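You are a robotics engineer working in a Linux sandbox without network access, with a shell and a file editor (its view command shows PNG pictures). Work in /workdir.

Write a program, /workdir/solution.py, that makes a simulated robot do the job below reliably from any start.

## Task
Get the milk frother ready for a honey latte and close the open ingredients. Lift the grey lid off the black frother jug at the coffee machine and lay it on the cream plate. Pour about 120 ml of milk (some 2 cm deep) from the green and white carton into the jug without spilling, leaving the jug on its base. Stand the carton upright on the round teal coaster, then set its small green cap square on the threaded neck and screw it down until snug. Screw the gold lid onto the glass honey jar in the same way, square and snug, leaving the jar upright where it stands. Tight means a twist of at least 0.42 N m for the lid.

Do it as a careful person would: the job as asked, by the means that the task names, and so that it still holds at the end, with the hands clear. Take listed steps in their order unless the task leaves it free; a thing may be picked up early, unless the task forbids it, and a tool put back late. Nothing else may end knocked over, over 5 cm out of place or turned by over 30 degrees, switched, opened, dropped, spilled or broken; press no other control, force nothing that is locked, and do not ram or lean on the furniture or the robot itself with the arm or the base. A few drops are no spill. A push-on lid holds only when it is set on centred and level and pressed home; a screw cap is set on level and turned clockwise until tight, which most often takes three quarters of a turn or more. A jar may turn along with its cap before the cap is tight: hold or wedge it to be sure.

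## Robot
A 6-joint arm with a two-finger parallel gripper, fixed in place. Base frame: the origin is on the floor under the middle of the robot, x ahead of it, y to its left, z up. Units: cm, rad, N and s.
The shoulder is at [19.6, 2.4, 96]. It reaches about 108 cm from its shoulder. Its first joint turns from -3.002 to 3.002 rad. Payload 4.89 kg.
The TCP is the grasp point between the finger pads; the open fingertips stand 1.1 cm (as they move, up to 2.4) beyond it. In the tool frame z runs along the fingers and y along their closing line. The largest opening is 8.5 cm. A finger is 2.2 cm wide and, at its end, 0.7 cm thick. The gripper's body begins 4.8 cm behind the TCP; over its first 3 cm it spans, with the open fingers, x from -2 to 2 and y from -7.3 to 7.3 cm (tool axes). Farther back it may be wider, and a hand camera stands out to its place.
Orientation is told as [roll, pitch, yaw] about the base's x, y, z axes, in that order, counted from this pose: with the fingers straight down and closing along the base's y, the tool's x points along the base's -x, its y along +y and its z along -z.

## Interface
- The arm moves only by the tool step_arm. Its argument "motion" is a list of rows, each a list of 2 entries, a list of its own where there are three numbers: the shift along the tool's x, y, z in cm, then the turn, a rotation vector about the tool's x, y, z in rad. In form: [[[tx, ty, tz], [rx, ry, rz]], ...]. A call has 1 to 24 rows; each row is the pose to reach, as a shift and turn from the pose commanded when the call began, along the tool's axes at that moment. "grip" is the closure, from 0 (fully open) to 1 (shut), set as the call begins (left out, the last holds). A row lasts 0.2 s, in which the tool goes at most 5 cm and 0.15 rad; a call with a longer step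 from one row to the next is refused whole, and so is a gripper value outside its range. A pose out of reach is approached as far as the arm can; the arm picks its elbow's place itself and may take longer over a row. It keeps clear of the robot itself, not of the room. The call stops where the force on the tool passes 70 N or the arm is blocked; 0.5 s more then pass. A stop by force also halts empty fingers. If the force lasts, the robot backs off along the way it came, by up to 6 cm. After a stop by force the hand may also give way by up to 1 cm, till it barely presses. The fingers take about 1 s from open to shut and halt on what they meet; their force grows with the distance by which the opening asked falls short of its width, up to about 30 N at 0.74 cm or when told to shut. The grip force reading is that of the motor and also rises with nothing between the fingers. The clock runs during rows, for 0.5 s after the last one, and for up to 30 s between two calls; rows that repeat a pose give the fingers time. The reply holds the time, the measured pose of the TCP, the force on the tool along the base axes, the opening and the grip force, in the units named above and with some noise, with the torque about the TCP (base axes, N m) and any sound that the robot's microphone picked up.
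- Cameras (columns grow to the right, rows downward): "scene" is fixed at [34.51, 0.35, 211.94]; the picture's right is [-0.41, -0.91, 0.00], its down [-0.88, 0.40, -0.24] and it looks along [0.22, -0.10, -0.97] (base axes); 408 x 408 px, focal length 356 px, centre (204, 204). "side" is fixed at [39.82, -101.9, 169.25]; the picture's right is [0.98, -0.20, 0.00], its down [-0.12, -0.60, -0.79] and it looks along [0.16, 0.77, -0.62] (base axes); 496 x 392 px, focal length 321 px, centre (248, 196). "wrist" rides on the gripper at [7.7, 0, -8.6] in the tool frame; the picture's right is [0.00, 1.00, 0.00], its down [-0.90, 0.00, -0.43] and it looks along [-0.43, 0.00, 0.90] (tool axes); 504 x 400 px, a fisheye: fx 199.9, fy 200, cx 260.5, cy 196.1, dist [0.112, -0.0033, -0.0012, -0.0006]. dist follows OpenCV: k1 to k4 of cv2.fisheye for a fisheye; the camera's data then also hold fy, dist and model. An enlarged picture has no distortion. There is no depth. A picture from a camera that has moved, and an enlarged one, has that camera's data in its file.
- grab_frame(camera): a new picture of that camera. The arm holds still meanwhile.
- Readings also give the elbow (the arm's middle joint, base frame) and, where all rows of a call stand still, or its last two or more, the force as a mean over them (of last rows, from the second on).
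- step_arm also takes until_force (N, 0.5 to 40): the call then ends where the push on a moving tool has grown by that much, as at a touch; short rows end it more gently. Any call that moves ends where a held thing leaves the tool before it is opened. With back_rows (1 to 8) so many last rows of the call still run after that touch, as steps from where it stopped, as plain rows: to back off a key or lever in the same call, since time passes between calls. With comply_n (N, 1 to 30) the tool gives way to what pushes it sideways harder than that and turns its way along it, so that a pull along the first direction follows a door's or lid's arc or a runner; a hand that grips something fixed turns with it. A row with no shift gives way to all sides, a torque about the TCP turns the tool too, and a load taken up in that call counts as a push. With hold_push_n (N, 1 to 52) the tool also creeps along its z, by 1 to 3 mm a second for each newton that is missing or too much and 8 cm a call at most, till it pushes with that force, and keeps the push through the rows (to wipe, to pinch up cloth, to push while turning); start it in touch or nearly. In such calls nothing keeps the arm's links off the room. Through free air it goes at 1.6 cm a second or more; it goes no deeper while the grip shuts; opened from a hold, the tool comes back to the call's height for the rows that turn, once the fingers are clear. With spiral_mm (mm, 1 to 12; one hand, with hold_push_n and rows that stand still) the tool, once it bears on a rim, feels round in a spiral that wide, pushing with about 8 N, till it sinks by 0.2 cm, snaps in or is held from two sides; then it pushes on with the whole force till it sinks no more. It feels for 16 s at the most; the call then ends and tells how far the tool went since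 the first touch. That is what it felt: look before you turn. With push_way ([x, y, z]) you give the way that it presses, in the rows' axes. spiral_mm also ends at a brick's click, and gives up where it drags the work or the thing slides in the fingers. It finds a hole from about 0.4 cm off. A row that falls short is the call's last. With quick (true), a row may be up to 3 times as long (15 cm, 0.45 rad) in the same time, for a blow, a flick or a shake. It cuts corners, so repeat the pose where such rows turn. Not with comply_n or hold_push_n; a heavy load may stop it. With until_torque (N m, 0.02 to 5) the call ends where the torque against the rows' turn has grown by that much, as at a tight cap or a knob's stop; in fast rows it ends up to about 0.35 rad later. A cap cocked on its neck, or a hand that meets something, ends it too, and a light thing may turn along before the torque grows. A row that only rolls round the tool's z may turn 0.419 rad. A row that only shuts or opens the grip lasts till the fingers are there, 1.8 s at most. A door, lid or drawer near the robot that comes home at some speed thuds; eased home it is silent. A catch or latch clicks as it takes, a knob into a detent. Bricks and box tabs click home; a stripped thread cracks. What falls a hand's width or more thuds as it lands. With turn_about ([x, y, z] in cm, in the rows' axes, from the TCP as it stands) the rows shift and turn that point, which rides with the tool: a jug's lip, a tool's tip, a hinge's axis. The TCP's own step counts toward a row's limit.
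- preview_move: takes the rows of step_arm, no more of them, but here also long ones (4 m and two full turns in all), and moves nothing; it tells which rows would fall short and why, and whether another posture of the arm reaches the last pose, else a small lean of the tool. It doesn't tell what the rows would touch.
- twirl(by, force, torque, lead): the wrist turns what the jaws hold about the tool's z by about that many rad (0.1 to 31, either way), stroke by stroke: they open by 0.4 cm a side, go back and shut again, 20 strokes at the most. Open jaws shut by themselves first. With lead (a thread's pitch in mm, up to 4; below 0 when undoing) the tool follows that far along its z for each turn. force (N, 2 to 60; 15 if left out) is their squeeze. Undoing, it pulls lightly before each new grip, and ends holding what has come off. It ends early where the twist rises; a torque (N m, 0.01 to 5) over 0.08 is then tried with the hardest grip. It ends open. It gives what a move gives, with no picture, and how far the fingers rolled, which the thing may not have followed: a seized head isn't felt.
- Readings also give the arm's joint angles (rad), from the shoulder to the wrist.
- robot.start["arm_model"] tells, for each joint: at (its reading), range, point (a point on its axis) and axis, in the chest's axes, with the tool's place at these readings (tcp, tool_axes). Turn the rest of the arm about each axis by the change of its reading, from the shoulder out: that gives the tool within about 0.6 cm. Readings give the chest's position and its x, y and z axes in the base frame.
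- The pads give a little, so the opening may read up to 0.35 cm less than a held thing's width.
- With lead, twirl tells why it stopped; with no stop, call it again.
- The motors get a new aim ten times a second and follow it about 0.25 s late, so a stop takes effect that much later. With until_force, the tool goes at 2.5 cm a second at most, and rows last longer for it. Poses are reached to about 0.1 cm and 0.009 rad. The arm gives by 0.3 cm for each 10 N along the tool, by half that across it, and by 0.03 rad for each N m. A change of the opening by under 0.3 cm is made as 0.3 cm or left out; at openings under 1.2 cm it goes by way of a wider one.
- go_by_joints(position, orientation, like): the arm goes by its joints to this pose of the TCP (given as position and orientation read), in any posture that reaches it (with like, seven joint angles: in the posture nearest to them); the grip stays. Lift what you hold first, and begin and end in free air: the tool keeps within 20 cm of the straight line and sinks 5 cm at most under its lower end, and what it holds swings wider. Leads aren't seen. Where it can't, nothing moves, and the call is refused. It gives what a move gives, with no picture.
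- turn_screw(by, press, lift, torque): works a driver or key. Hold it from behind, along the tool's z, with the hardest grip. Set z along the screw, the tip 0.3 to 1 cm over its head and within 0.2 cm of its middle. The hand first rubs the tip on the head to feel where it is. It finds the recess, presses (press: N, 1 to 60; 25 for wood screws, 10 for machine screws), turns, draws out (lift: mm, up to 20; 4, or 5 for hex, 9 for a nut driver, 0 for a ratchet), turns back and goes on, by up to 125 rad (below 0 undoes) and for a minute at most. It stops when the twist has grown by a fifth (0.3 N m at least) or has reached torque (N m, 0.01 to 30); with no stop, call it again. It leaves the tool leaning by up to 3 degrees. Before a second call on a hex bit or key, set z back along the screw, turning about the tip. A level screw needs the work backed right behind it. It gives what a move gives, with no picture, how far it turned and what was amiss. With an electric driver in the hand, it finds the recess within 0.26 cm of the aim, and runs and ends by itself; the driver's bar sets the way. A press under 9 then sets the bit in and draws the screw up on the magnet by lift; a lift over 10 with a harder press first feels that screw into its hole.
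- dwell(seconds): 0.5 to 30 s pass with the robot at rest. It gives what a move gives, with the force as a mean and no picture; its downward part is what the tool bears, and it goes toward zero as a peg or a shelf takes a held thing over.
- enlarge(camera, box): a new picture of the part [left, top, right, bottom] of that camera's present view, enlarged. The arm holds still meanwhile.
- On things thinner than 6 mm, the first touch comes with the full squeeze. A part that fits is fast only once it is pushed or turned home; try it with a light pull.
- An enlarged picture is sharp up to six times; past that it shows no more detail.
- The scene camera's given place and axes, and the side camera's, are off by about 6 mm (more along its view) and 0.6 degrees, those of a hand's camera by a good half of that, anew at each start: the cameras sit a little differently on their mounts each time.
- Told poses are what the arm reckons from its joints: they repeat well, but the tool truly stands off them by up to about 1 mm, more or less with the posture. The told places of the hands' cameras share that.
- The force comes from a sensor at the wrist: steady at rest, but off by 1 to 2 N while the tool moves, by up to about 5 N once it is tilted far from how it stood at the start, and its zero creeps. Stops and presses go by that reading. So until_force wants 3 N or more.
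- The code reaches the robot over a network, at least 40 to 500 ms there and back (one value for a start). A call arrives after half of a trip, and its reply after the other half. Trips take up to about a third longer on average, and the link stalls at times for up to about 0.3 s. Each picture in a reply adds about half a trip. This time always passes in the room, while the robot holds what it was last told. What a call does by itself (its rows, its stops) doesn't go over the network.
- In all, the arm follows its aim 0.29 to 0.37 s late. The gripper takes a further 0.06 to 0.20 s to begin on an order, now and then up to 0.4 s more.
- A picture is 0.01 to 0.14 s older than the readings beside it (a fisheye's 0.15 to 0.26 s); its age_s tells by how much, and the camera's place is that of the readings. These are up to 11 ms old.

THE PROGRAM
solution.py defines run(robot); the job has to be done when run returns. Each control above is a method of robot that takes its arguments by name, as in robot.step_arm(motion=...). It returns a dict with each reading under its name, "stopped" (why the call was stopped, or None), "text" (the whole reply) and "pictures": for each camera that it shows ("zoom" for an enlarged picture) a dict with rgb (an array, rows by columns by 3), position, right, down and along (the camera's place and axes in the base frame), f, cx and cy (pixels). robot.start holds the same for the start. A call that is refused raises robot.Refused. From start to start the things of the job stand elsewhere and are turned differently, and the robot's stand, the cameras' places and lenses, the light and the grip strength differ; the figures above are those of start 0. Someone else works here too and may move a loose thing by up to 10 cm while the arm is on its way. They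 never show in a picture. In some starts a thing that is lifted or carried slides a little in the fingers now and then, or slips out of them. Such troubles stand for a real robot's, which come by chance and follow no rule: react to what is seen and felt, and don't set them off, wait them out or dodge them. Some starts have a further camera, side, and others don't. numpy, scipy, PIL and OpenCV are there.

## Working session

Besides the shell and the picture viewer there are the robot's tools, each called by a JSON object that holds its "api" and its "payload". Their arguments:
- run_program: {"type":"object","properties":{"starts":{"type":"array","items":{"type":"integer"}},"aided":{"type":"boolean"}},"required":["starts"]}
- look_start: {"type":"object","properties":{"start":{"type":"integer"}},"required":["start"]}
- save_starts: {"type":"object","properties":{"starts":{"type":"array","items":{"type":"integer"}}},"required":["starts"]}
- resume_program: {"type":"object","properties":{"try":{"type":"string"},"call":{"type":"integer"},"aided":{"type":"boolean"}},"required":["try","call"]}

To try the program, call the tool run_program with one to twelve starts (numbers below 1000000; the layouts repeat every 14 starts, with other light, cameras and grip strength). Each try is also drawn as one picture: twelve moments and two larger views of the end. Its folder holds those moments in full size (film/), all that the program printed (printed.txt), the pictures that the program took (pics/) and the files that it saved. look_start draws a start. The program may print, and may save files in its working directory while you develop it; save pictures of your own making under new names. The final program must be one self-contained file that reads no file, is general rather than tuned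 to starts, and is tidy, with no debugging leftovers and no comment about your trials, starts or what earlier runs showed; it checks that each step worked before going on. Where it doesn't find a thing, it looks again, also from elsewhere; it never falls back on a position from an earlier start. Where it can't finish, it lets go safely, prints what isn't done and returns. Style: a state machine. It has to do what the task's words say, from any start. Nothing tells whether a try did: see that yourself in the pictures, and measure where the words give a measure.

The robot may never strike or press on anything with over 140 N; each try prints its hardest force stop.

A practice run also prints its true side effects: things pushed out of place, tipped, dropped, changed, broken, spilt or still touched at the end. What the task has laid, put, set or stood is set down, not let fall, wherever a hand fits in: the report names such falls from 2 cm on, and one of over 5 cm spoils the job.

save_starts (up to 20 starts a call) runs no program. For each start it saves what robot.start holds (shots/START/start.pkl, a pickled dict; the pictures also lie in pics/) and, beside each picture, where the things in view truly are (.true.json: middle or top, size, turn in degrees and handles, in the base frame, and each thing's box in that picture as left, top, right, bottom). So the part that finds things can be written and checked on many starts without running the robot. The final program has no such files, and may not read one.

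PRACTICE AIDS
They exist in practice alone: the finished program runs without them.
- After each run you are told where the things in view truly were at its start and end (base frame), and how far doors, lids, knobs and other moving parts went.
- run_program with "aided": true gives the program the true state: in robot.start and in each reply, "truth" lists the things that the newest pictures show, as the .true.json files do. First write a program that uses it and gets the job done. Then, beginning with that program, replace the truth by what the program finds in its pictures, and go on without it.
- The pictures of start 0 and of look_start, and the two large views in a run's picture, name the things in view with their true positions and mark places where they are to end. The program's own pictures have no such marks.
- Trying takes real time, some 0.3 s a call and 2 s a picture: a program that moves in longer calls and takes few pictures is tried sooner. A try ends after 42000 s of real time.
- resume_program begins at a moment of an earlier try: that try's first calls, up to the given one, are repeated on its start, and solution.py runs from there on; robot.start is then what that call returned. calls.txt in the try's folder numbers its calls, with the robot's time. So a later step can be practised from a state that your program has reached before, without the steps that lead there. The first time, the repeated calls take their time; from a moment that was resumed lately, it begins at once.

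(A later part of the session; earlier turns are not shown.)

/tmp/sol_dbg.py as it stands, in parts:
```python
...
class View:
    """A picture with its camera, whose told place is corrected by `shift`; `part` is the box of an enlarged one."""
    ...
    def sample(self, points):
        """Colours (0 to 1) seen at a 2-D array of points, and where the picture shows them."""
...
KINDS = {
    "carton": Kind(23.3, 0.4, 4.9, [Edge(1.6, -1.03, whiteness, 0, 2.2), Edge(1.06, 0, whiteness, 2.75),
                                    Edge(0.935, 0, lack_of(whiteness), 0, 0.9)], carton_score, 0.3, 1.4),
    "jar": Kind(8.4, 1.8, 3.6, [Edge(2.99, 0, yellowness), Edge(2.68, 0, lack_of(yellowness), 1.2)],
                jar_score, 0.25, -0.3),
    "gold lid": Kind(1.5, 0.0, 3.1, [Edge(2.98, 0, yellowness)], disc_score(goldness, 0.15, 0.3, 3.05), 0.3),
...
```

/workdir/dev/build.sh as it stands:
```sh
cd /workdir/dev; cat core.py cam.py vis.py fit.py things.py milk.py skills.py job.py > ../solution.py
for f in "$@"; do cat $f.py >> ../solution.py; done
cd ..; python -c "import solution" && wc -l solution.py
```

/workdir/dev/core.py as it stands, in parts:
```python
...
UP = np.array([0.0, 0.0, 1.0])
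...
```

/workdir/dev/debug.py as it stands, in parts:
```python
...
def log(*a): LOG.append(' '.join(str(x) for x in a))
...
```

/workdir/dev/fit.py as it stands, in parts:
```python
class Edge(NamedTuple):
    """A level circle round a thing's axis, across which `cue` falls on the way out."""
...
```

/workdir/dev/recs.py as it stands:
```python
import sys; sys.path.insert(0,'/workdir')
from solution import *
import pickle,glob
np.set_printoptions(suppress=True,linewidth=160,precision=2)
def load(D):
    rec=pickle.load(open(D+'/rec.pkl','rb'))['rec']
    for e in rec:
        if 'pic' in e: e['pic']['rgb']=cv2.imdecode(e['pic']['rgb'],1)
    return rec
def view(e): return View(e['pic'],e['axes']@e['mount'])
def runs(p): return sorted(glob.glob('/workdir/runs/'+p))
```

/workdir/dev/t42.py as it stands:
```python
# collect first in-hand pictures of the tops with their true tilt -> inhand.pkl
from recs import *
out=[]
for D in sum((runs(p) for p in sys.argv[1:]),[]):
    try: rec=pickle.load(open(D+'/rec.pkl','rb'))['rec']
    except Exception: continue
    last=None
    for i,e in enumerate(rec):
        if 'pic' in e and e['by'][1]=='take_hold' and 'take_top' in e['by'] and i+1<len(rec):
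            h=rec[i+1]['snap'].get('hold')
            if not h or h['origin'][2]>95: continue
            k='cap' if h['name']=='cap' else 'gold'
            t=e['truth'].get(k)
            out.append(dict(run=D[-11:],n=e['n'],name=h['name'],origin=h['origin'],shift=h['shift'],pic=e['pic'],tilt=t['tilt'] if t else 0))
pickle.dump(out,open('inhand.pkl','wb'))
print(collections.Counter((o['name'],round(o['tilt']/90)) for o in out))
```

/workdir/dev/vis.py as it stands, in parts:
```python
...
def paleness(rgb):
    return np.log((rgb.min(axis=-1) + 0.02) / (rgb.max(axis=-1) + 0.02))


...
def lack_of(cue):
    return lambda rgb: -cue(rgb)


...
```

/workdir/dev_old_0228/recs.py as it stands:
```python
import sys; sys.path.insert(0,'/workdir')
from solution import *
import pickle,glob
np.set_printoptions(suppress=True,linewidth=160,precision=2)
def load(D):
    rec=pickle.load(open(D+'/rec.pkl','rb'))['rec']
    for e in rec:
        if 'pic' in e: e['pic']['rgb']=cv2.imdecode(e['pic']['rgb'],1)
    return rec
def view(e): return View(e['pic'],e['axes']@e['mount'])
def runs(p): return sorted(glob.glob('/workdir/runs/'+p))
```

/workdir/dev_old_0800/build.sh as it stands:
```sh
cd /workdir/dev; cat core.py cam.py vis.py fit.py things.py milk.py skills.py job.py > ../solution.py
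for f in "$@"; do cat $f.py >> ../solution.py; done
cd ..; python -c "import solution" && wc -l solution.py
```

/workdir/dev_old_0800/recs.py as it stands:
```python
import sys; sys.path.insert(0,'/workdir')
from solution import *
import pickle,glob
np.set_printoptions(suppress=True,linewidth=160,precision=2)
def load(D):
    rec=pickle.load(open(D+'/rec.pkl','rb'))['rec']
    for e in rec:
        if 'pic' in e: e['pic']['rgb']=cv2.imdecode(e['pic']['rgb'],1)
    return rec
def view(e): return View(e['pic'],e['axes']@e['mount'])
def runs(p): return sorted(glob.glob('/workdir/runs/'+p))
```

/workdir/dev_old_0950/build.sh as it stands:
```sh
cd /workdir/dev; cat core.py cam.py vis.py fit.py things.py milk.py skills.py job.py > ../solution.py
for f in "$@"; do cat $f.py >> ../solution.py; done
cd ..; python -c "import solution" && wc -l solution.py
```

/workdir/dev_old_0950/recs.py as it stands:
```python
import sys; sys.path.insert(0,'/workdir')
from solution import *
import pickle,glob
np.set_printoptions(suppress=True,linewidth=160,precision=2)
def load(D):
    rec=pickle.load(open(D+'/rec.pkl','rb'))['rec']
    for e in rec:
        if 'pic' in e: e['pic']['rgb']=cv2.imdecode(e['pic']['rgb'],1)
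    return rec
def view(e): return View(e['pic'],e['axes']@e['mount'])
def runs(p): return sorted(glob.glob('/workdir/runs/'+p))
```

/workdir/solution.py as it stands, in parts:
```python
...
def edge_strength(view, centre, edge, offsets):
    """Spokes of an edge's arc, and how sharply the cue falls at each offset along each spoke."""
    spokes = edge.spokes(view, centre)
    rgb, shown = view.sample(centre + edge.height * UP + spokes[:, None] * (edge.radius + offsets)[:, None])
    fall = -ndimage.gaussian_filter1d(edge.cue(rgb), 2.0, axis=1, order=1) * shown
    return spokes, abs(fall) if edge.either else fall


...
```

{"api": "run_program", "payload": {"starts": [70,71,72,73,75,76,78,79,81,83], "aided": true}}

```text
start 70: the program ran to its end; ended at 485 s after 254 calls; force stops 0; side effects: jam/cap was dropped, not set down; milk/cap was dropped, not set down; picture: runs/034_start70/film.png
truly, at the start (base frame, cm): frother lid middle [72.0, 19.2, 118.0], turned 0.0 degrees; side plate middle [82.9, -35.3, 92.6], turned 76.0 degrees; milk carton middle [56.1, -22.1, 103.1], turned 87.0 degrees; frother jug middle [72.0, 19.2, 110.5], turned 0.0 degrees; coaster middle [44.7, -56.6, 91.9], turned 118.0 degrees; preserve jar middle [80.0, -14.9, 96.4], turned -137.0 degrees
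truly, at the end (base frame, cm): frother lid middle [72.0, 19.2, 118.0], turned 0.0 degrees; side plate middle [82.9, -35.3, 92.6], turned 76.0 degrees; milk carton middle [44.7, -56.6, 103.9], turned 30.0 degrees; frother jug middle [72.0, 19.2, 110.5], turned 0.0 degrees; coaster middle [44.7, -56.6, 91.9], turned 117.0 degrees; preserve jar middle [79.9, -15.0, 96.4], turned -150.0 degrees; lid middle [44.7, -56.6, 115.4], turned 21.0 degrees
truly, parts that move: coffee machine lid turns from 0 (shut) to 80 (open) degrees: -0 at the start, -0 to -0 on the way, -0 at the end; brew button slides from 0 (shut) to 2 (open) mm: -0 at the start, -0 to -0 on the way, -0 at the end; cup size dial turns from -50 (shut) to 50 (open) degrees: -0 at the start, -0 to -0 on the way, -0 at the end; frother button slides from 0 (shut) to 2 (open) mm: -0 at the start, -0 to -0 on the way, -0 at the end; dishwasher cancel button slides from 0 (shut) to 2 (open) mm: -0 at the start, -0 to -0 on the way, -0 at the end; dishwasher start button slides from 0 (shut) to 2 (open) mm: -0 at the start, -0 to -0 on the way, -0 at the end; wash program dial turns from -90 (shut) to 45 (open) degrees: -90 at the start, -90 to -90 on the way, -90 at the end; pod drawer slides from 0 (shut) to 240 (open) mm: 0.1 at the start, 0.1 to 0.1 on the way, 0.1 at the end
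screw_top: the cap has left the fingers
screw_top: the gold lid has left the fingers
Done. The jug holds 120 ml, and the gold lid took 0.53 N m.
takeC screwC takeC layC_aside takeC screwC takeG screwG takeG screwG tightenG
S 16 carton 779 t 485

start 71: the program ran to its end; ended at 477 s after 258 calls; force stops 0; side effects: milk/cap was dropped, not set down; jam/cap was dropped, not set down; picture: runs/034_start71/film.png
truly, at the start (base frame, cm): frother lid middle [72.0, 19.2, 118.0], turned 0.0 degrees; side plate middle [88.0, -35.2, 92.6], turned 109.0 degrees; milk carton middle [51.4, -15.5, 103.1], turned 113.0 degrees; frother jug middle [72.0, 19.2, 110.5], turned 0.0 degrees; coaster middle [43.3, -44.0, 91.9], turned 111.0 degrees; preserve jar middle [70.2, -13.4, 96.4], turned -123.0 degrees; coffee machine lid middle [73.1, 32.8, 128.4], turned to -0.0 degrees (shut 0.0, open 80.0); coffee machine plug middle [68.5, 41.7, 123.5], turned 0.0 degrees
truly, at the end (base frame, cm): frother lid middle [72.0, 19.2, 118.0], turned 0.0 degrees; side plate middle [88.0, -35.2, 92.6], turned 109.0 degrees; milk carton middle [43.4, -43.3, 103.9], turned 35.0 degrees; frother jug middle [72.0, 19.2, 110.5], turned 0.0 degrees; coaster middle [43.3, -44.0, 91.9], turned 110.0 degrees; preserve jar middle [70.1, -13.3, 96.4], turned -133.0 degrees; lid middle [43.4, -43.3, 115.4], turned -6.0 degrees; lid middle [70.1, -13.3, 100.9], turned -151.0 degrees
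truly, parts that move: coffee machine lid turns from 0 (shut) to 80 (open) degrees: -0 at the start, -0 to -0 on the way, -0 at the end; brew button slides from 0 (shut) to 2 (open) mm: -0 at the start, -0 to -0 on the way, -0 at the end; cup size dial turns from -50 (shut) to 50 (open) degrees: -0 at the start, -0 to -0 on the way, -0 at the end; wash program dial turns from -90 (shut) to 45 (open) degrees: -90 at the start, -90 to -90 on the way, -90 at the end; frother button slides from 0 (shut) to 2 (open) mm: -0 at the start, -0 to -0 on the way, -0 at the end; dishwasher start button slides from 0 (shut) to 2 (open) mm: -0 at the start, -0 to -0 on the way, -0 at the end; coffee corner top drawer slides from 0 (shut) to 420 (open) mm: 0 at the start, 0 to 0 on the way, 0 at the end; pod drawer slides from 0 (shut) to 240 (open) mm: 0.1 at the start, 0.1 to 0.1 on the way, 0.1 at the end
screw_top: the cap has left the fingers
screw_top: the gold lid has left the fingers
Done. The jug holds 120 ml, and the gold lid took 0.53 N m.
takeC screwC takeC screwC takeG screwG takeG layG_aside takeG layG_aside takeG screwG tightenG
S 24 carton 794 t 477

start 72: the program ran to its end; ended at 189 s after 130 calls; force stops 0; side effects: none; picture: runs/034_start72/film.png
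truly, at the start (base frame, cm): frother lid middle [67.0, 19.2, 118.0], turned 0.0 degrees; side plate middle [71.5, -45.6, 92.6], turned 20.0 degrees; milk carton middle [57.6, -25.4, 103.1], turned -173.0 degrees; frother jug middle [67.0, 19.2, 110.5], turned 0.0 degrees; coaster middle [40.9, -55.6, 91.9], turned 88.0 degrees; preserve jar middle [81.8, -3.4, 96.4], turned -148.0 degrees
truly, at the end (base frame, cm): frother lid middle [67.0, 19.2, 118.0], turned 0.0 degrees; side plate middle [71.5, -45.6, 92.6], turned 20.0 degrees; milk carton middle [41.0, -55.3, 103.9], turned 122.0 degrees; frother jug middle [67.0, 19.2, 110.5], turned 0.0 degrees; coaster middle [40.9, -55.6, 91.9], turned 88.0 degrees; preserve jar middle [81.8, -3.4, 96.4], turned -148.0 degrees; lid middle [43.0, 0.0, 92.2], turned 0.0 degrees
truly, parts that move: coffee machine lid turns from 0 (shut) to 80 (open) degrees: -0 at the start, -0 to -0 on the way, -0 at the end; brew button slides from 0 (shut) to 2 (open) mm: -0 at the start, -0 to -0 on the way, -0 at the end; cup size dial turns from -50 (shut) to 50 (open) degrees: -0 at the start, -0 to -0 on the way, -0 at the end; frother button slides from 0 (shut) to 2 (open) mm: -0 at the start, -0 to -0 on the way, -0 at the end; wash program dial turns from -90 (shut) to 45 (open) degrees: -90 at the start, -90 to -90 on the way, -90 at the end
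screw_top: the cap has left the fingers
take_top: there is no room for the hand
take_top: there is no room for the hand
take_top: there is no room for the hand
take_top: there is no room for the hand
take_top: there is no room for the hand
take_top: there is no room for the hand
Not done: screw the cap onto the carton; screw the gold lid tight onto the jar. The jug holds 120 ml, and the gold lid took 0.00 N m.
takeC screwC takeC takeC takeC takeC takeC takeC
S 32 carton 760 t 189

start 73: the program ran to its end; ended at 550 s after 286 calls; force stops 0; side effects: jam/cap was dropped, not set down; milk/cap was dropped, not set down; picture: runs/034_start73/film.png
truly, at the start (base frame, cm): frother lid middle [72.0, 24.2, 118.0], turned 0.0 degrees; side plate middle [80.3, -29.2, 92.6], turned -160.0 degrees; milk carton middle [43.2, -9.0, 103.1], turned -120.0 degrees; frother jug middle [72.0, 24.2, 110.5], turned 0.0 degrees; coaster middle [49.1, -39.4, 91.9], turned 168.0 degrees; preserve jar middle [65.2, -8.7, 96.4], turned 15.0 degrees; coffee machine lid middle [73.1, 37.8, 128.4], turned to -0.0 degrees (shut 0.0, open 80.0)
truly, at the end (base frame, cm): frother lid middle [72.0, 24.2, 118.0], turned 0.0 degrees; side plate middle [80.3, -29.2, 92.6], turned -160.0 degrees; milk carton middle [48.8, -39.2, 103.9], turned 128.0 degrees; frother jug middle [72.0, 24.2, 110.5], turned 0.0 degrees; coaster middle [49.1, -39.4, 91.9], turned 167.0 degrees; preserve jar middle [65.1, -8.7, 96.4], turned 5.0 degrees; lid middle [48.8, -39.2, 115.4], turned 48.0 degrees; lid middle [65.1, -8.7, 100.9], turned -81.0 degrees
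truly, parts that move: coffee machine lid turns from 0 (shut) to 80 (open) degrees: -0 at the start, -0 to -0 on the way, -0 at the end; frother button slides from 0 (shut) to 2 (open) mm: -0 at the start, -0 to -0 on the way, -0 at the end; brew button slides from 0 (shut) to 2 (open) mm: -0 at the start, -0 to -0 on the way, -0 at the end; cup size dial turns from -50 (shut) to 50 (open) degrees: -0 at the start, -0 to -0 on the way, -0 at the end; wash program dial turns from -90 (shut) to 45 (open) degrees: -90 at the start, -90 to -90 on the way, -90 at the end; dishwasher start button slides from 0 (shut) to 2 (open) mm: -0 at the start, -0 to -0 on the way, -0 at the end; dishwasher cancel button slides from 0 (shut) to 2 (open) mm: -0 at the start, -0 to -0 on the way, -0 at the end; coffee corner top drawer slides from 0 (shut) to 420 (open) mm: 0 at the start, 0 to 0 on the way, 0 at the end
screw_top: the cap has left the fingers
screw_top: the gold lid has left the fingers
lay_top_aside: the arm was stopped in row 20: the held thing left the tool; the commanded pose is now the measured one
Done. The jug holds 120 ml, and the gold lid took 0.55 N m.
takeC screwC takeC layC_aside takeC screwC takeG screwG takeG layG_aside takeG layG_aside takeG screwG tightenG
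S 24 carton 610 t 550

start 75: the program ran to its end; ended at 500 s after 293 calls; force stops 0; side effects: milk/cap was dropped, not set down; jam/cap was dropped, not set down; picture: runs/034_start75/film.png
truly, at the start (base frame, cm): frother lid middle [77.0, 24.2, 118.0], turned 0.0 degrees; side plate middle [82.7, -41.9, 92.6], turned -126.0 degrees; milk carton middle [65.5, -21.8, 103.1], turned -19.0 degrees; frother jug middle [77.0, 24.2, 110.5], turned 0.0 degrees; coaster middle [43.3, -61.4, 91.9], turned -6.0 degrees; preserve jar middle [65.6, 1.9, 96.4], turned 131.0 degrees
truly, at the end (base frame, cm): frother lid middle [77.0, 24.2, 118.0], turned 0.0 degrees; side plate middle [82.7, -41.9, 92.6], turned -126.0 degrees; milk carton middle [43.4, -61.3, 103.9], turned -64.0 degrees; frother jug middle [77.0, 24.2, 110.5], turned 0.0 degrees; coaster middle [43.3, -61.4, 91.9], turned -7.0 degrees; preserve jar middle [65.7, 1.7, 96.4], turned 126.0 degrees; lid middle [65.7, 1.7, 100.9], turned -156.0 degrees
truly, parts that move: coffee machine lid turns from 0 (shut) to 80 (open) degrees: -0 at the start, -0 to -0 on the way, -0 at the end; cup size dial turns from -50 (shut) to 50 (open) degrees: -0 at the start, -0 to -0 on the way, -0 at the end; wash program dial turns from -90 (shut) to 45 (open) degrees: -90 at the start, -90 to -90 on the way, -90 at the end; dishwasher cancel button slides from 0 (shut) to 2 (open) mm: -0 at the start, -0 to -0 on the way, -0 at the end; coffee corner top drawer slides from 0 (shut) to 420 (open) mm: 0 at the start, 0 to 0 on the way, 0 at the end; pod drawer slides from 0 (shut) to 240 (open) mm: 0.1 at the start, 0.1 to 0.1 on the way, 0.1 at the end; frother button slides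 from 0 (shut) to 2 (open) mm: -0 at the start, -0 to -0 on the way, -0 at the end
screw_top: the cap has left the fingers
take_top: the cap is no longer where it was
screw_top: the gold lid has left the fingers
Done. The jug holds 120 ml, and the gold lid took 0.56 N m.
takeC screwC takeC takeC layC_aside takeC screwC takeG screwG takeG layG_aside takeG screwG tightenG
S 30 carton 836 t 500

start 76: the program ran to its end; ended at 204 s after 123 calls; force stops 0; side effects: none; picture: runs/034_start76/film.png
truly, at the start (base frame, cm): frother lid middle [72.0, 19.2, 118.0], turned 0.0 degrees; side plate middle [75.0, -33.9, 92.6], turned 64.0 degrees; milk carton middle [49.7, -9.4, 103.1], turned 24.0 degrees; frother jug middle [72.0, 19.2, 110.5], turned 0.0 degrees; coaster middle [37.9, -50.7, 91.9], turned 177.0 degrees; preserve jar middle [73.0, -12.4, 96.4], turned 67.0 degrees
truly, at the end (base frame, cm): frother lid middle [72.0, 19.2, 118.0], turned 0.0 degrees; side plate middle [75.0, -33.9, 92.6], turned 64.0 degrees; milk carton middle [38.1, -50.7, 103.9], turned -58.0 degrees; frother jug middle [72.0, 19.2, 110.5], turned 0.0 degrees; coaster middle [37.9, -50.7, 91.9], turned 177.0 degrees; preserve jar middle [73.0, -12.4, 96.4], turned 67.0 degrees; lid middle [48.0, 0.0, 92.2], turned 0.0 degrees
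truly, parts that move: coffee machine lid turns from 0 (shut) to 80 (open) degrees: -0 at the start, -0 to -0 on the way, -0 at the end; brew button slides from 0 (shut) to 2 (open) mm: -0 at the start, -0 to -0 on the way, -0 at the end; cup size dial turns from -50 (shut) to 50 (open) degrees: -0 at the start, -0 to -0 on the way, -0 at the end; pod drawer slides from 0 (shut) to 240 (open) mm: 0.1 at the start, 0.1 to 0.1 on the way, 0.1 at the end; wash program dial turns from -90 (shut) to 45 (open) degrees: -90 at the start, -90 to -90 on the way, -90 at the end; frother button slides from 0 (shut) to 2 (open) mm: -0 at the start, -0 to -0 on the way, -0 at the end; coffee corner top drawer slides from 0 (shut) to 420 (open) mm: 0 at the start, 0 to 0 on the way, 0 at the end; dishwasher start button slides from 0 (shut) to 2 (open) mm: -0 at the start, -0 to -0 on the way, -0 at the end
screw_top: the cap has left the fingers
take_top: there is no free way for the arm
take_top: there is no free way for the arm
take_top: there is no free way for the arm
take_top: there is no free way for the arm
take_top: there is no free way for the arm
take_top: there is no free way for the arm
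Not done: screw the cap onto the carton; screw the gold lid tight onto the jar. The jug holds 120 ml, and the gold lid took 0.00 N m.
takeC screwC takeC takeC takeC takeC takeC takeC
S 25 carton 795 t 204

start 78: the program ran to its end; ended at 558 s after 299 calls; force stops 0; side effects: milk/cap was dropped, not set down; jam/cap was dropped, not set down; picture: runs/034_start78/film.png
truly, at the start (base frame, cm): frother lid middle [72.0, 19.2, 118.0], turned 0.0 degrees; side plate middle [85.5, -33.0, 92.6], turned 153.0 degrees; milk carton middle [48.0, -16.3, 103.1], turned -110.0 degrees; frother jug middle [72.0, 19.2, 110.5], turned 0.0 degrees; coaster middle [45.6, -60.1, 91.9], turned 172.0 degrees; preserve jar middle [73.9, -4.8, 96.4], turned 107.0 degrees
truly, at the end (base frame, cm): frother lid middle [72.0, 19.2, 118.0], turned 0.0 degrees; side plate middle [85.5, -33.0, 92.6], turned 153.0 degrees; milk carton middle [45.6, -59.8, 103.9], turned 120.0 degrees; frother jug middle [72.0, 19.2, 110.5], turned 0.0 degrees; coaster middle [45.6, -60.1, 91.9], turned 172.0 degrees; preserve jar middle [73.8, -4.8, 96.4], turned 104.0 degrees; lid middle [73.8, -4.8, 100.9], turned -57.0 degrees
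truly, parts that move: coffee machine lid turns from 0 (shut) to 80 (open) degrees: -0 at the start, -0 to -0 on the way, -0 at the end; brew button slides from 0 (shut) to 2 (open) mm: -0 at the start, -0 to -0 on the way, -0 at the end; cup size dial turns from -50 (shut) to 50 (open) degrees: -0 at the start, -0 to -0 on the way, -0 at the end; wash program dial turns from -90 (shut) to 45 (open) degrees: -90 at the start, -90 to -90 on the way, -90 at the end; dishwasher cancel button slides from 0 (shut) to 2 (open) mm: -0 at the start, -0 to -0 on the way, -0 at the end; coffee corner top drawer slides from 0 (shut) to 420 (open) mm: 0 at the start, 0 to 0 on the way, 0 at the end; pod drawer slides from 0 (shut) to 240 (open) mm: 0.1 at the start, 0.1 to 0.1 on the way, 0.1 at the end; frother button slides from 0 (shut) to 2 (open) mm: -0 at the start, -0 to -0 on the way, -0 at the end
screw_top: the cap has left the fingers
screw_top: the gold lid has left the fingers
Done. The jug holds 120 ml, and the gold lid took 0.51 N m.
takeC screwC takeC layC_aside takeC screwC takeG screwG takeG layG_aside takeG screwG tightenG
S 30 carton 782 t 558

start 79: the program ran to its end; ended at 527 s after 288 calls; force stops 0; side effects: milk/cap was dropped, not set down; jam/cap was dropped, not set down; picture: runs/034_start79/film.png
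truly, at the start (base frame, cm): frother lid middle [72.0, 19.2, 118.0], turned 0.0 degrees; side plate middle [85.0, -38.1, 92.6], turned 43.0 degrees; milk carton middle [58.3, -15.9, 103.1], turned -106.0 degrees; frother jug middle [72.0, 19.2, 110.5], turned 0.0 degrees; coaster middle [45.3, -41.8, 91.9], turned -23.0 degrees; preserve jar middle [61.9, 3.4, 96.4], turned 85.0 degrees; flower pitcher middle [52.9, 35.2, 164.8], turned -25.0 degrees; coffee machine lid middle [73.1, 32.8, 128.4], turned to -0.0 degrees (shut 0.0, open 80.0); coffee machine plug middle [68.5, 41.7, 123.5], turned 0.0 degrees
truly, at the end (base frame, cm): frother lid middle [72.0, 19.2, 118.0], turned 0.0 degrees; side plate middle [85.0, -38.1, 92.6], turned 43.0 degrees; milk carton middle [45.3, -41.6, 103.9], turned -140.0 degrees; frother jug middle [72.0, 19.2, 110.5], turned 0.0 degrees; coaster middle [45.3, -41.8, 91.9], turned -23.0 degrees; preserve jar middle [61.7, 3.4, 96.4], turned 80.0 degrees; lid middle [45.4, -41.6, 115.4], turned -113.0 degrees; lid middle [61.7, 3.4, 100.9], turned -75.0 degrees
truly, parts that move: coffee machine lid turns from 0 (shut) to 80 (open) degrees: -0 at the start, -0 to -0 on the way, -0 at the end; brew button slides from 0 (shut) to 2 (open) mm: -0 at the start, -0 to -0 on the way, -0 at the end; cup size dial turns from -50 (shut) to 50 (open) degrees: -0 at the start, -0 to -0 on the way, -0 at the end; frother button slides from 0 (shut) to 2 (open) mm: -0 at the start, -0 to -0 on the way, -0 at the end; wash program dial turns from -90 (shut) to 45 (open) degrees: -90 at the start, -90 to -90 on the way, -90 at the end; coffee corner top drawer slides from 0 (shut) to 420 (open) mm: 0 at the start, 0 to 0 on the way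, 0 at the end; pod drawer slides from 0 (shut) to 240 (open) mm: 0.1 at the start, 0.1 to 0.1 on the way, 0.1 at the end
screw_top: the cap has left the fingers
screw_top: the gold lid has left the fingers
Done. The jug holds 120 ml, and the gold lid took 0.56 N m.
takeC screwC takeC layC_aside takeC screwC takeG screwG takeG layG_aside takeG screwG tightenG
S 27 carton 825 t 527

start 81: the program ran to its end; ended at 557 s after 409 calls; force stops 0; side effects: milk/cap on the floor; picture: runs/034_start81/film.png
truly, at the start (base frame, cm): frother lid middle [72.0, 24.2, 118.0], turned 0.0 degrees; side plate middle [84.9, -35.7, 92.6], turned -30.0 degrees; milk carton middle [77.6, -16.6, 103.1], turned -127.0 degrees; frother jug middle [72.0, 24.2, 110.5], turned 0.0 degrees; coaster middle [52.4, -44.1, 91.9], turned 154.0 degrees; preserve jar middle [61.7, 1.9, 96.4], turned 35.0 degrees
truly, at the end (base frame, cm): frother lid middle [72.0, 24.2, 118.0], turned 0.0 degrees; side plate middle [84.9, -35.7, 92.6], turned -30.0 degrees; milk carton middle [52.4, -43.9, 103.9], turned 137.0 degrees; frother jug middle [72.0, 24.2, 110.5], turned 0.0 degrees; coaster middle [52.4, -44.1, 91.9], turned 153.0 degrees; preserve jar middle [61.7, 1.9, 96.4], turned 35.0 degrees; lid middle [48.0, 5.0, 92.2], turned 0.0 degrees
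truly, parts that move: coffee machine lid turns from 0 (shut) to 80 (open) degrees: -0 at the start, -0 to -0 on the way, -0 at the end; brew button slides from 0 (shut) to 2 (open) mm: -0 at the start, -0 to -0 on the way, -0 at the end; cup size dial turns from -50 (shut) to 50 (open) degrees: -0 at the start, -0 to -0 on the way, -0 at the end; wash program dial turns from -90 (shut) to 45 (open) degrees: -90 at the start, -90 to -90 on the way, -90 at the end; dishwasher start button slides from 0 (shut) to 2 (open) mm: -0 at the start, -0 to -0 on the way, -0 at the end; dishwasher cancel button slides from 0 (shut) to 2 (open) mm: -0 at the start, -0 to -0 on the way, -0 at the end
screw_top: the cap has left the fingers
take_top: the cap can't be seen
take_top: the cap can't be seen
take_top: the cap can't be seen
take_top: the cap can't be seen
take_top: the cap can't be seen
take_top: the cap can't be seen
Not done: screw the cap onto the carton; screw the gold lid tight onto the jar. The jug holds 120 ml, and the gold lid took 0.00 N m.
takeC screwC takeC takeC takeC takeC takeC takeC
S 24 carton 679 t 556

start 83: the program ran to its end; ended at 614 s after 359 calls; force stops 0; side effects: none; picture: runs/034_start83/film.png
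truly, at the start (base frame, cm): frother lid middle [72.0, 19.2, 118.0], turned 0.0 degrees; side plate middle [77.9, -44.8, 92.6], turned 44.0 degrees; milk carton middle [39.3, -31.3, 103.1], turned 3.0 degrees; frother jug middle [72.0, 19.2, 110.5], turned 0.0 degrees; coaster middle [43.8, -59.2, 91.9], turned -53.0 degrees; preserve jar middle [59.6, -7.8, 96.4], turned -144.0 degrees
truly, at the end (base frame, cm): frother lid middle [72.0, 19.2, 118.0], turned 0.0 degrees; side plate middle [77.9, -44.8, 92.6], turned 44.0 degrees; milk carton middle [43.4, -58.9, 103.9], turned 33.0 degrees; frother jug middle [72.0, 19.2, 110.5], turned 0.0 degrees; coaster middle [43.8, -59.2, 91.9], turned -53.0 degrees; preserve jar middle [59.6, -7.8, 96.4], turned -144.0 degrees; lid middle [48.0, 0.0, 92.2], turned 0.0 degrees
truly, parts that move: coffee machine lid turns from 0 (shut) to 80 (open) degrees: -0 at the start, -0 to -0 on the way, -0 at the end; brew button slides from 0 (shut) to 2 (open) mm: -0 at the start, -0 to -0 on the way, -0 at the end; cup size dial turns from -50 (shut) to 50 (open) degrees: -0 at the start, -0 to -0 on the way, -0 at the end; pod drawer slides from 0 (shut) to 240 (open) mm: 0.1 at the start, 0.1 to 0.1 on the way, 0.1 at the end; wash program dial turns from -90 (shut) to 45 (open) degrees: -90 at the start, -90 to -90 on the way, -90 at the end; dishwasher cancel button slides from 0 (shut) to 2 (open) mm: -0 at the start, -0 to -0 on the way, -0 at the end; dishwasher start button slides from 0 (shut) to 2 (open) mm: -0 at the start, -0 to -0 on the way, -0 at the end
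screw_top: the cap has left the fingers
Not done: screw the cap onto the carton; screw the gold lid tight onto the jar. The jug holds 120 ml, and the gold lid took 0.00 N m.
takeC screwC takeC layC_aside takeC screwC layC_aside takeC screwC layC_aside takeC screwC layC_aside takeC screwC layC_aside takeC layC_aside
S 22 carton 728 t 614
```

```bash
cd /workdir/dev
python - <<'EOF'
from recs import *
ims=[]
for s in (72,76,83):
    rec=load('/workdir/runs/034_start%d'%s)
    e=[e for e in rec if 'pic' in e][-1]
    print(s,{k:v for k,v in e['places'].items()},e['truth']['cap'])
    print(open('/workdir/runs/034_start%d/log.txt'%s).read()[-330:])
    if s==83:
        for i,e in enumerate(rec):
            if 'pic' in e and e['by'][1]=='take_hold' and e['state'] in('take_cap',):
                h=rec[i+1]['snap']['hold']; v=View(e['pic'],h['shift']); kind=KINDS['cap']
                spokes = kind.radius * Edge(0, 0, paleness, 1.5).spokes(v, h['origin'])
                rgb, _ = v.sample(h['origin'] - kind.depth * UP + np.array([0.4 * spokes, 0.8 * spokes])); f,w=paleness(rgb)
                print(e['n'],e['truth']['cap']['tilt'],round(h['grasp'][2],2),np.median(f-w).round(2),end='; ')
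                ims.append(cv2.resize(e['pic']['rgb'][...,::-1],(200,200),interpolation=cv2.INTER_AREA))
cv2.imwrite('m.png',np.hstack(ims[:6]))
EOF
```

```text
72 {'carton': array([ 40.96, -55.41, 115.6 ]), 'jar': array([81.39, -4.04, 99.9 ]), 'gold lid': array([42.85,  0.47, 93.  ]), 'cap': array([ 46.44, -54.48,  92.5 ]), 'plate': array([ 71.16, -45.6 ,  93.4 ]), 'coaster': array([ 40.99, -55.4 ,  92.3 ]), 'jug lid': array([ 66.94,  19.04, 117.  ]), 'jug': array([ 66.94,  19.04, 116.8 ])} {'name': 'lid', 'centre': [46.8, -54.4, 92.5], 'size': [2.7, 2.7, 1.1], 'yaw': -75.0, 'tilt': 161, 'foot_top_z': [91.5, 93.4]}
2 jar 0.76
recover call 123 t 177 cpu 0.0 jar 0.76
  !! take_top Trouble('there is no room for the hand') @ [('take_top', 1324), ('plan_grasp', 1502), ('choose', 213)]
take_cap call 127 t 180 cpu 0.2 jar 0.76
recover call 128 t 182 cpu 0.0 jar 0.76
give_up call 128 t 182 cpu 0.0 jar 0.76
withdraw call 130 t 189 cpu 0.0 jar 0.76

76 {'carton': array([ 38.13, -50.68, 115.6 ]), 'jar': array([ 72.6, -12. ,  99.9]), 'gold lid': array([48.43,  0.39, 93.  ]), 'cap': array([ 38.98, -57.69,  92.5 ]), 'plate': array([ 75.5 , -33.42,  93.4 ]), 'coaster': array([ 38.17, -50.95,  92.3 ]), 'jug lid': array([ 71.81,  19.49, 117.  ]), 'jug': array([ 71.81,  19.49, 116.8 ])} {'name': 'lid', 'centre': [45.5, -55.7, 120.1], 'size': [2.7, 2.7, 1.1], 'yaw': 0.0, 'tilt': 11, 'foot_top_z': [119.2, 121.0]}
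e_top', 1325), ('travel', 910)]
take_cap call 121 t 196 cpu 1.1 jar 0.57 gold lid 0.59 cap 6.79 plate 0.69
recover call 122 t 199 cpu 0.0 jar 0.57 gold lid 0.59 cap 6.79 plate 0.69
give_up call 122 t 199 cpu 0.0 jar 0.57 gold lid 0.59 cap 6.79 plate 0.69
withdraw call 123 t 204 cpu 0.0 jar 0.57 gold lid 0.59 cap 6.79 plate 0.69

83 {'carton': array([ 43.3 , -58.88, 115.6 ]), 'jar': array([59.51, -7.69, 99.9 ]), 'gold lid': array([47.9 , -0.02, 93.  ]), 'cap': array([ 46. , -43. ,  92.5]), 'plate': array([ 77.59, -44.54,  93.4 ]), 'coaster': array([ 43.34, -58.82,  92.3 ]), 'jug lid': array([ 71.67,  19.02, 117.  ]), 'jug': array([ 71.67,  19.02, 116.8 ])} {'name': 'lid', 'centre': [46.1, -43.0, 92.9], 'size': [2.7, 2.7, 1.1], 'yaw': -85.0, 'tilt': 90, 'foot_top_z': [91.0, 94.7]}
0.60
take_cap call 283 t 468 cpu 0.3 coaster 0.60
screw_cap call 310 t 509 cpu 0.6 coaster 0.60
lay_cap_aside call 317 t 532 cpu 0.4 coaster 0.60
take_cap call 332 t 552 cpu 0.3 coaster 0.60
lay_cap_aside call 357 t 607 cpu 0.3 coaster 0.60
give_up call 357 t 607 cpu 0.0 coaster 0.60
withdraw call 359 t 614 cpu 0.0 coaster 0.60

72 0 1.58 0.03; 77 0 1.57 0.01; 98 0 2.36 0.16; 133 180 1.58 0.66; 138 180 1.57 0.1; 181 180 1.57 0.14; 186 180 1.57 0.09; 228 180 1.57 0.53; 233 180 1.57 0.1; 277 180 1.57 0.47; 282 180 1.57 0.1; 326 180 1.57 0.21; 331 180 1.57 0.17; 
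```

View /workdir/dev/m.png

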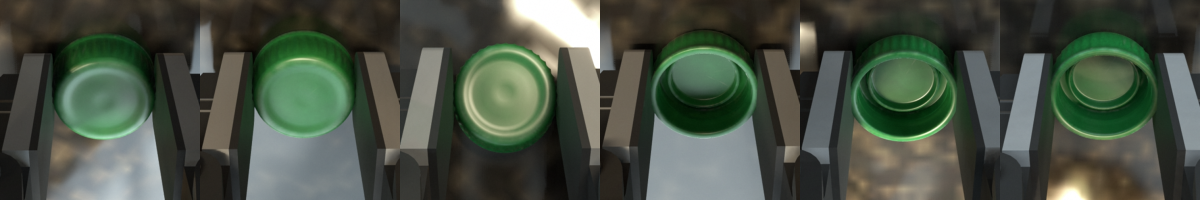

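```bash
cd /workdir/dev && ls -la ../solution.py ../good_029.py && sed -i "s/if not h or h\['origin'\]\[2\]>95: continue/if not h or h['origin'][2]>95 or abs(h['grasp'][2]-DOWNWARD)>0.1: continue/" t42.py && python t42.py '02[3-8]_*' '03[1-9]_*' && cat > t43.py <<'EOF'
from recs import *
O=pickle.load(open('inhand.pkl','rb'))
for o in O:
    p=dict(o['pic']); p['rgb']=cv2.imdecode(p['rgb'],1); o['v']=View(p,o['shift'])
def lb(rgb): return np.log(rgb.min(axis=-1)+0.02)
def feat(o,r0,r1,h0,h1,cue,near):
    sp=Edge(1,0,None,near).spokes(o['v'],o['origin'])
    inner,outer=(cue(o['v'].sample((o['origin']+h*UP+r*sp)[None])[0]) for r,h in((r0,h0),(r1,h1)))
    return np.median(inner-outer)
def feat2(o,r,h,w,cue,near):
    _,s=edge_strength(o['v'],o['origin'],Edge(r,h,cue,near),np.linspace(-w,w,15))
    return 10*np.median(s.max(axis=1))
for name,c1,c2 in (('gold lid',[(r0,r1,-1.5,h1) for r0 in (1.0,1.25,1.5) for r1,h1 in ((2.2,-1.5),(2.5,-1.5),(2.8,-1.5),(2.8,-0.9))],[(r,-1.5,w) for r in(1.8,2.0,2.3) for w in(0.3,0.6,0.9)]),
                   ('cap',[(r0,r1,-1,h1) for r0 in(0.4,0.55,0.7) for r1,h1 in ((1.1,-1),(1.15,-0.7),(1.15,-0.5),(1.15,-0.3))],[(r,-1,w) for r in(0.85,0.95,1.05) for w in(0.15,0.25,0.4)])):
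    res=[]
    for f,cands in((feat,c1),(feat2,c2)):
      for c in cands:
        for cue,cn in ((paleness,'pale'),(lb,'lb'),(lightness,'light')):
            for near in (1.5,1.9,2.3):
                a=[f(o,*c,cue,near) for o in O if o['name']==name and o['tilt']<90]; b=[f(o,*c,cue,near) for o in O if o['name']==name and o['tilt']>90]
                if np.median(b)>0.05: res.append((round((min(b)-max(a))/np.median(b),2),f.__name__,*c,cn,near,*[round(float(x),3) for x in(max(a),min(b),np.median(a),np.median(b))]))
    print(name)
    for k in('feat','feat2'):
        for x in sorted(r for r in res if r[1]==k)[::-1][:5]: print(*x)
EOF
python t43.py
```

```text
-rw-r--r-- 1 agent agent 72854 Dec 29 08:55 ../good_029.py
-rw-r--r-- 1 agent agent 81982 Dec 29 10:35 ../solution.py
Counter({('gold lid', 0): 99, ('cap', 0): 95, ('gold lid', 2): 19, ('cap', 2): 18})
gold lid
0.2 feat 1.5 2.2 -1.5 -1.5 lb 1.9 0.133 0.275 -0.02 0.702
0.18 feat 1.0 2.8 -1.5 -1.5 pale 2.3 0.291 0.44 -0.039 0.845
0.17 feat 1.25 2.8 -1.5 -1.5 pale 2.3 0.301 0.441 -0.031 0.839
0.17 feat 1.0 2.8 -1.5 -1.5 pale 1.9 0.291 0.436 -0.045 0.833
0.16 feat 1.5 2.2 -1.5 -1.5 lb 2.3 0.133 0.26 -0.02 0.804
0.19 feat2 2.3 -1.5 0.3 pale 1.9 0.166 0.266 0.006 0.52
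0.17 feat2 2.3 -1.5 0.6 pale 1.9 0.304 0.472 0.003 0.97
0.17 feat2 1.8 -1.5 0.9 pale 1.9 0.38 0.568 0.002 1.094
0.16 feat2 2.3 -1.5 0.6 pale 2.3 0.29 0.443 0.003 0.97
0.16 feat2 2.0 -1.5 0.6 pale 1.5 0.318 0.437 0.005 0.736
cap
0.55 feat 0.7 1.15 -1 -0.7 lb 2.3 0.14 1.015 -0.045 1.604
0.54 feat 0.4 1.15 -1 -0.3 pale 1.9 0.138 0.661 -0.006 0.972
0.53 feat 0.4 1.15 -1 -0.3 lb 1.9 0.302 1.157 -0.008 1.598
0.53 feat 0.4 1.15 -1 -0.3 lb 1.5 0.322 1.069 0.075 1.41
0.52 feat 0.4 1.15 -1 -0.3 lb 2.3 0.352 1.246 -0.016 1.711
0.75 feat2 1.05 -1 0.15 pale 1.5 0.108 0.726 0.036 0.823
0.66 feat2 1.05 -1 0.15 lb 2.3 0.131 1.531 0.032 2.109
0.63 feat2 1.05 -1 0.15 pale 1.9 0.073 0.633 0.026 0.884
0.61 feat2 1.05 -1 0.15 lb 1.9 0.204 1.476 0.047 2.068
0.6 feat2 1.05 -1 0.15 light 2.3 0.062 0.44 0.012 0.627
```

```bash
cd /workdir/dev && cat > t43.py <<'EOF'
from recs import *
O=pickle.load(open('inhand.pkl','rb'))
for o in O:
    p=dict(o['pic']); p['rgb']=cv2.imdecode(p['rgb'],1); o['v']=View(p,o['shift'])
def feat2(o,r,h,w,cue,near,far=math.pi,either=False,q=50):
    _,s=edge_strength(o['v'],o['origin'],Edge(r,h,cue,near,far,either),np.linspace(-w,w,15))
    return 10*np.percentile(s.max(axis=1),q)
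G=[o for o in O if o['name']=='gold lid']
res=[]
for r in (2.6,2.65,2.7,2.75,2.8):
  for w in (0.1,0.15,0.2):
    for cue,cn,ei in ((lack_of(paleness),'pale+',False),(lightness,'light+-',True),(paleness,'pale+-',True)):
      for near,far in ((0,1.0),(1.0,2.0),(1.0,3.2),(1.9,3.2),(0,3.2)):
        a=[feat2(o,r,0,w,cue,near,far,ei) for o in G if o['tilt']<90]; b=[feat2(o,r,0,w,cue,near,far,ei) for o in G if o['tilt']>90]
        res.append((round(min(b)/max(a),2),r,w,cn,near,far,*[round(float(x),3) for x in(max(a),min(b),np.median(a),np.median(b))]))
for x in sorted(res)[::-1][:8]: print(*x)
f=lambda o:feat2(o,2.3,-1.5,0.3,paleness,1.9)
a=sorted((o for o in G if o['tilt']<90),key=f)[::-1][:6]; b=sorted((o for o in G if o['tilt']>90),key=f)[:6]
def im(o):
    x=cv2.resize(o['v'].picture['rgb'][...,::-1],(200,200),interpolation=cv2.INTER_AREA)[:160].copy(); cv2.putText(x,'%s %.2f'%(o['run'][-2:],f(o)),(2,12),0,0.4,(0,0,255),1); return x
cv2.imwrite('m.png',np.vstack([np.hstack([im(o) for o in r]) for r in(a,b)]))
EOF
python t43.py
```

```text
3.19 2.75 0.1 pale+ 1.0 3.2 0.117 0.373 0.029 1.148
2.9 2.7 0.2 pale+ 1.0 3.2 0.225 0.652 0.076 1.208
2.8 2.65 0.2 pale+ 1.0 3.2 0.122 0.342 0.043 1.089
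2.56 2.7 0.15 pale+ 1.0 3.2 0.136 0.349 0.037 1.085
2.45 2.75 0.15 pale+ 1.0 3.2 0.243 0.595 0.061 1.216
2.37 2.75 0.1 pale+- 1.0 3.2 0.162 0.384 0.065 1.148
2.18 2.7 0.2 pale+- 1.0 3.2 0.299 0.652 0.127 1.208
2.06 2.7 0.15 pale+- 1.0 3.2 0.174 0.359 0.079 1.085
```

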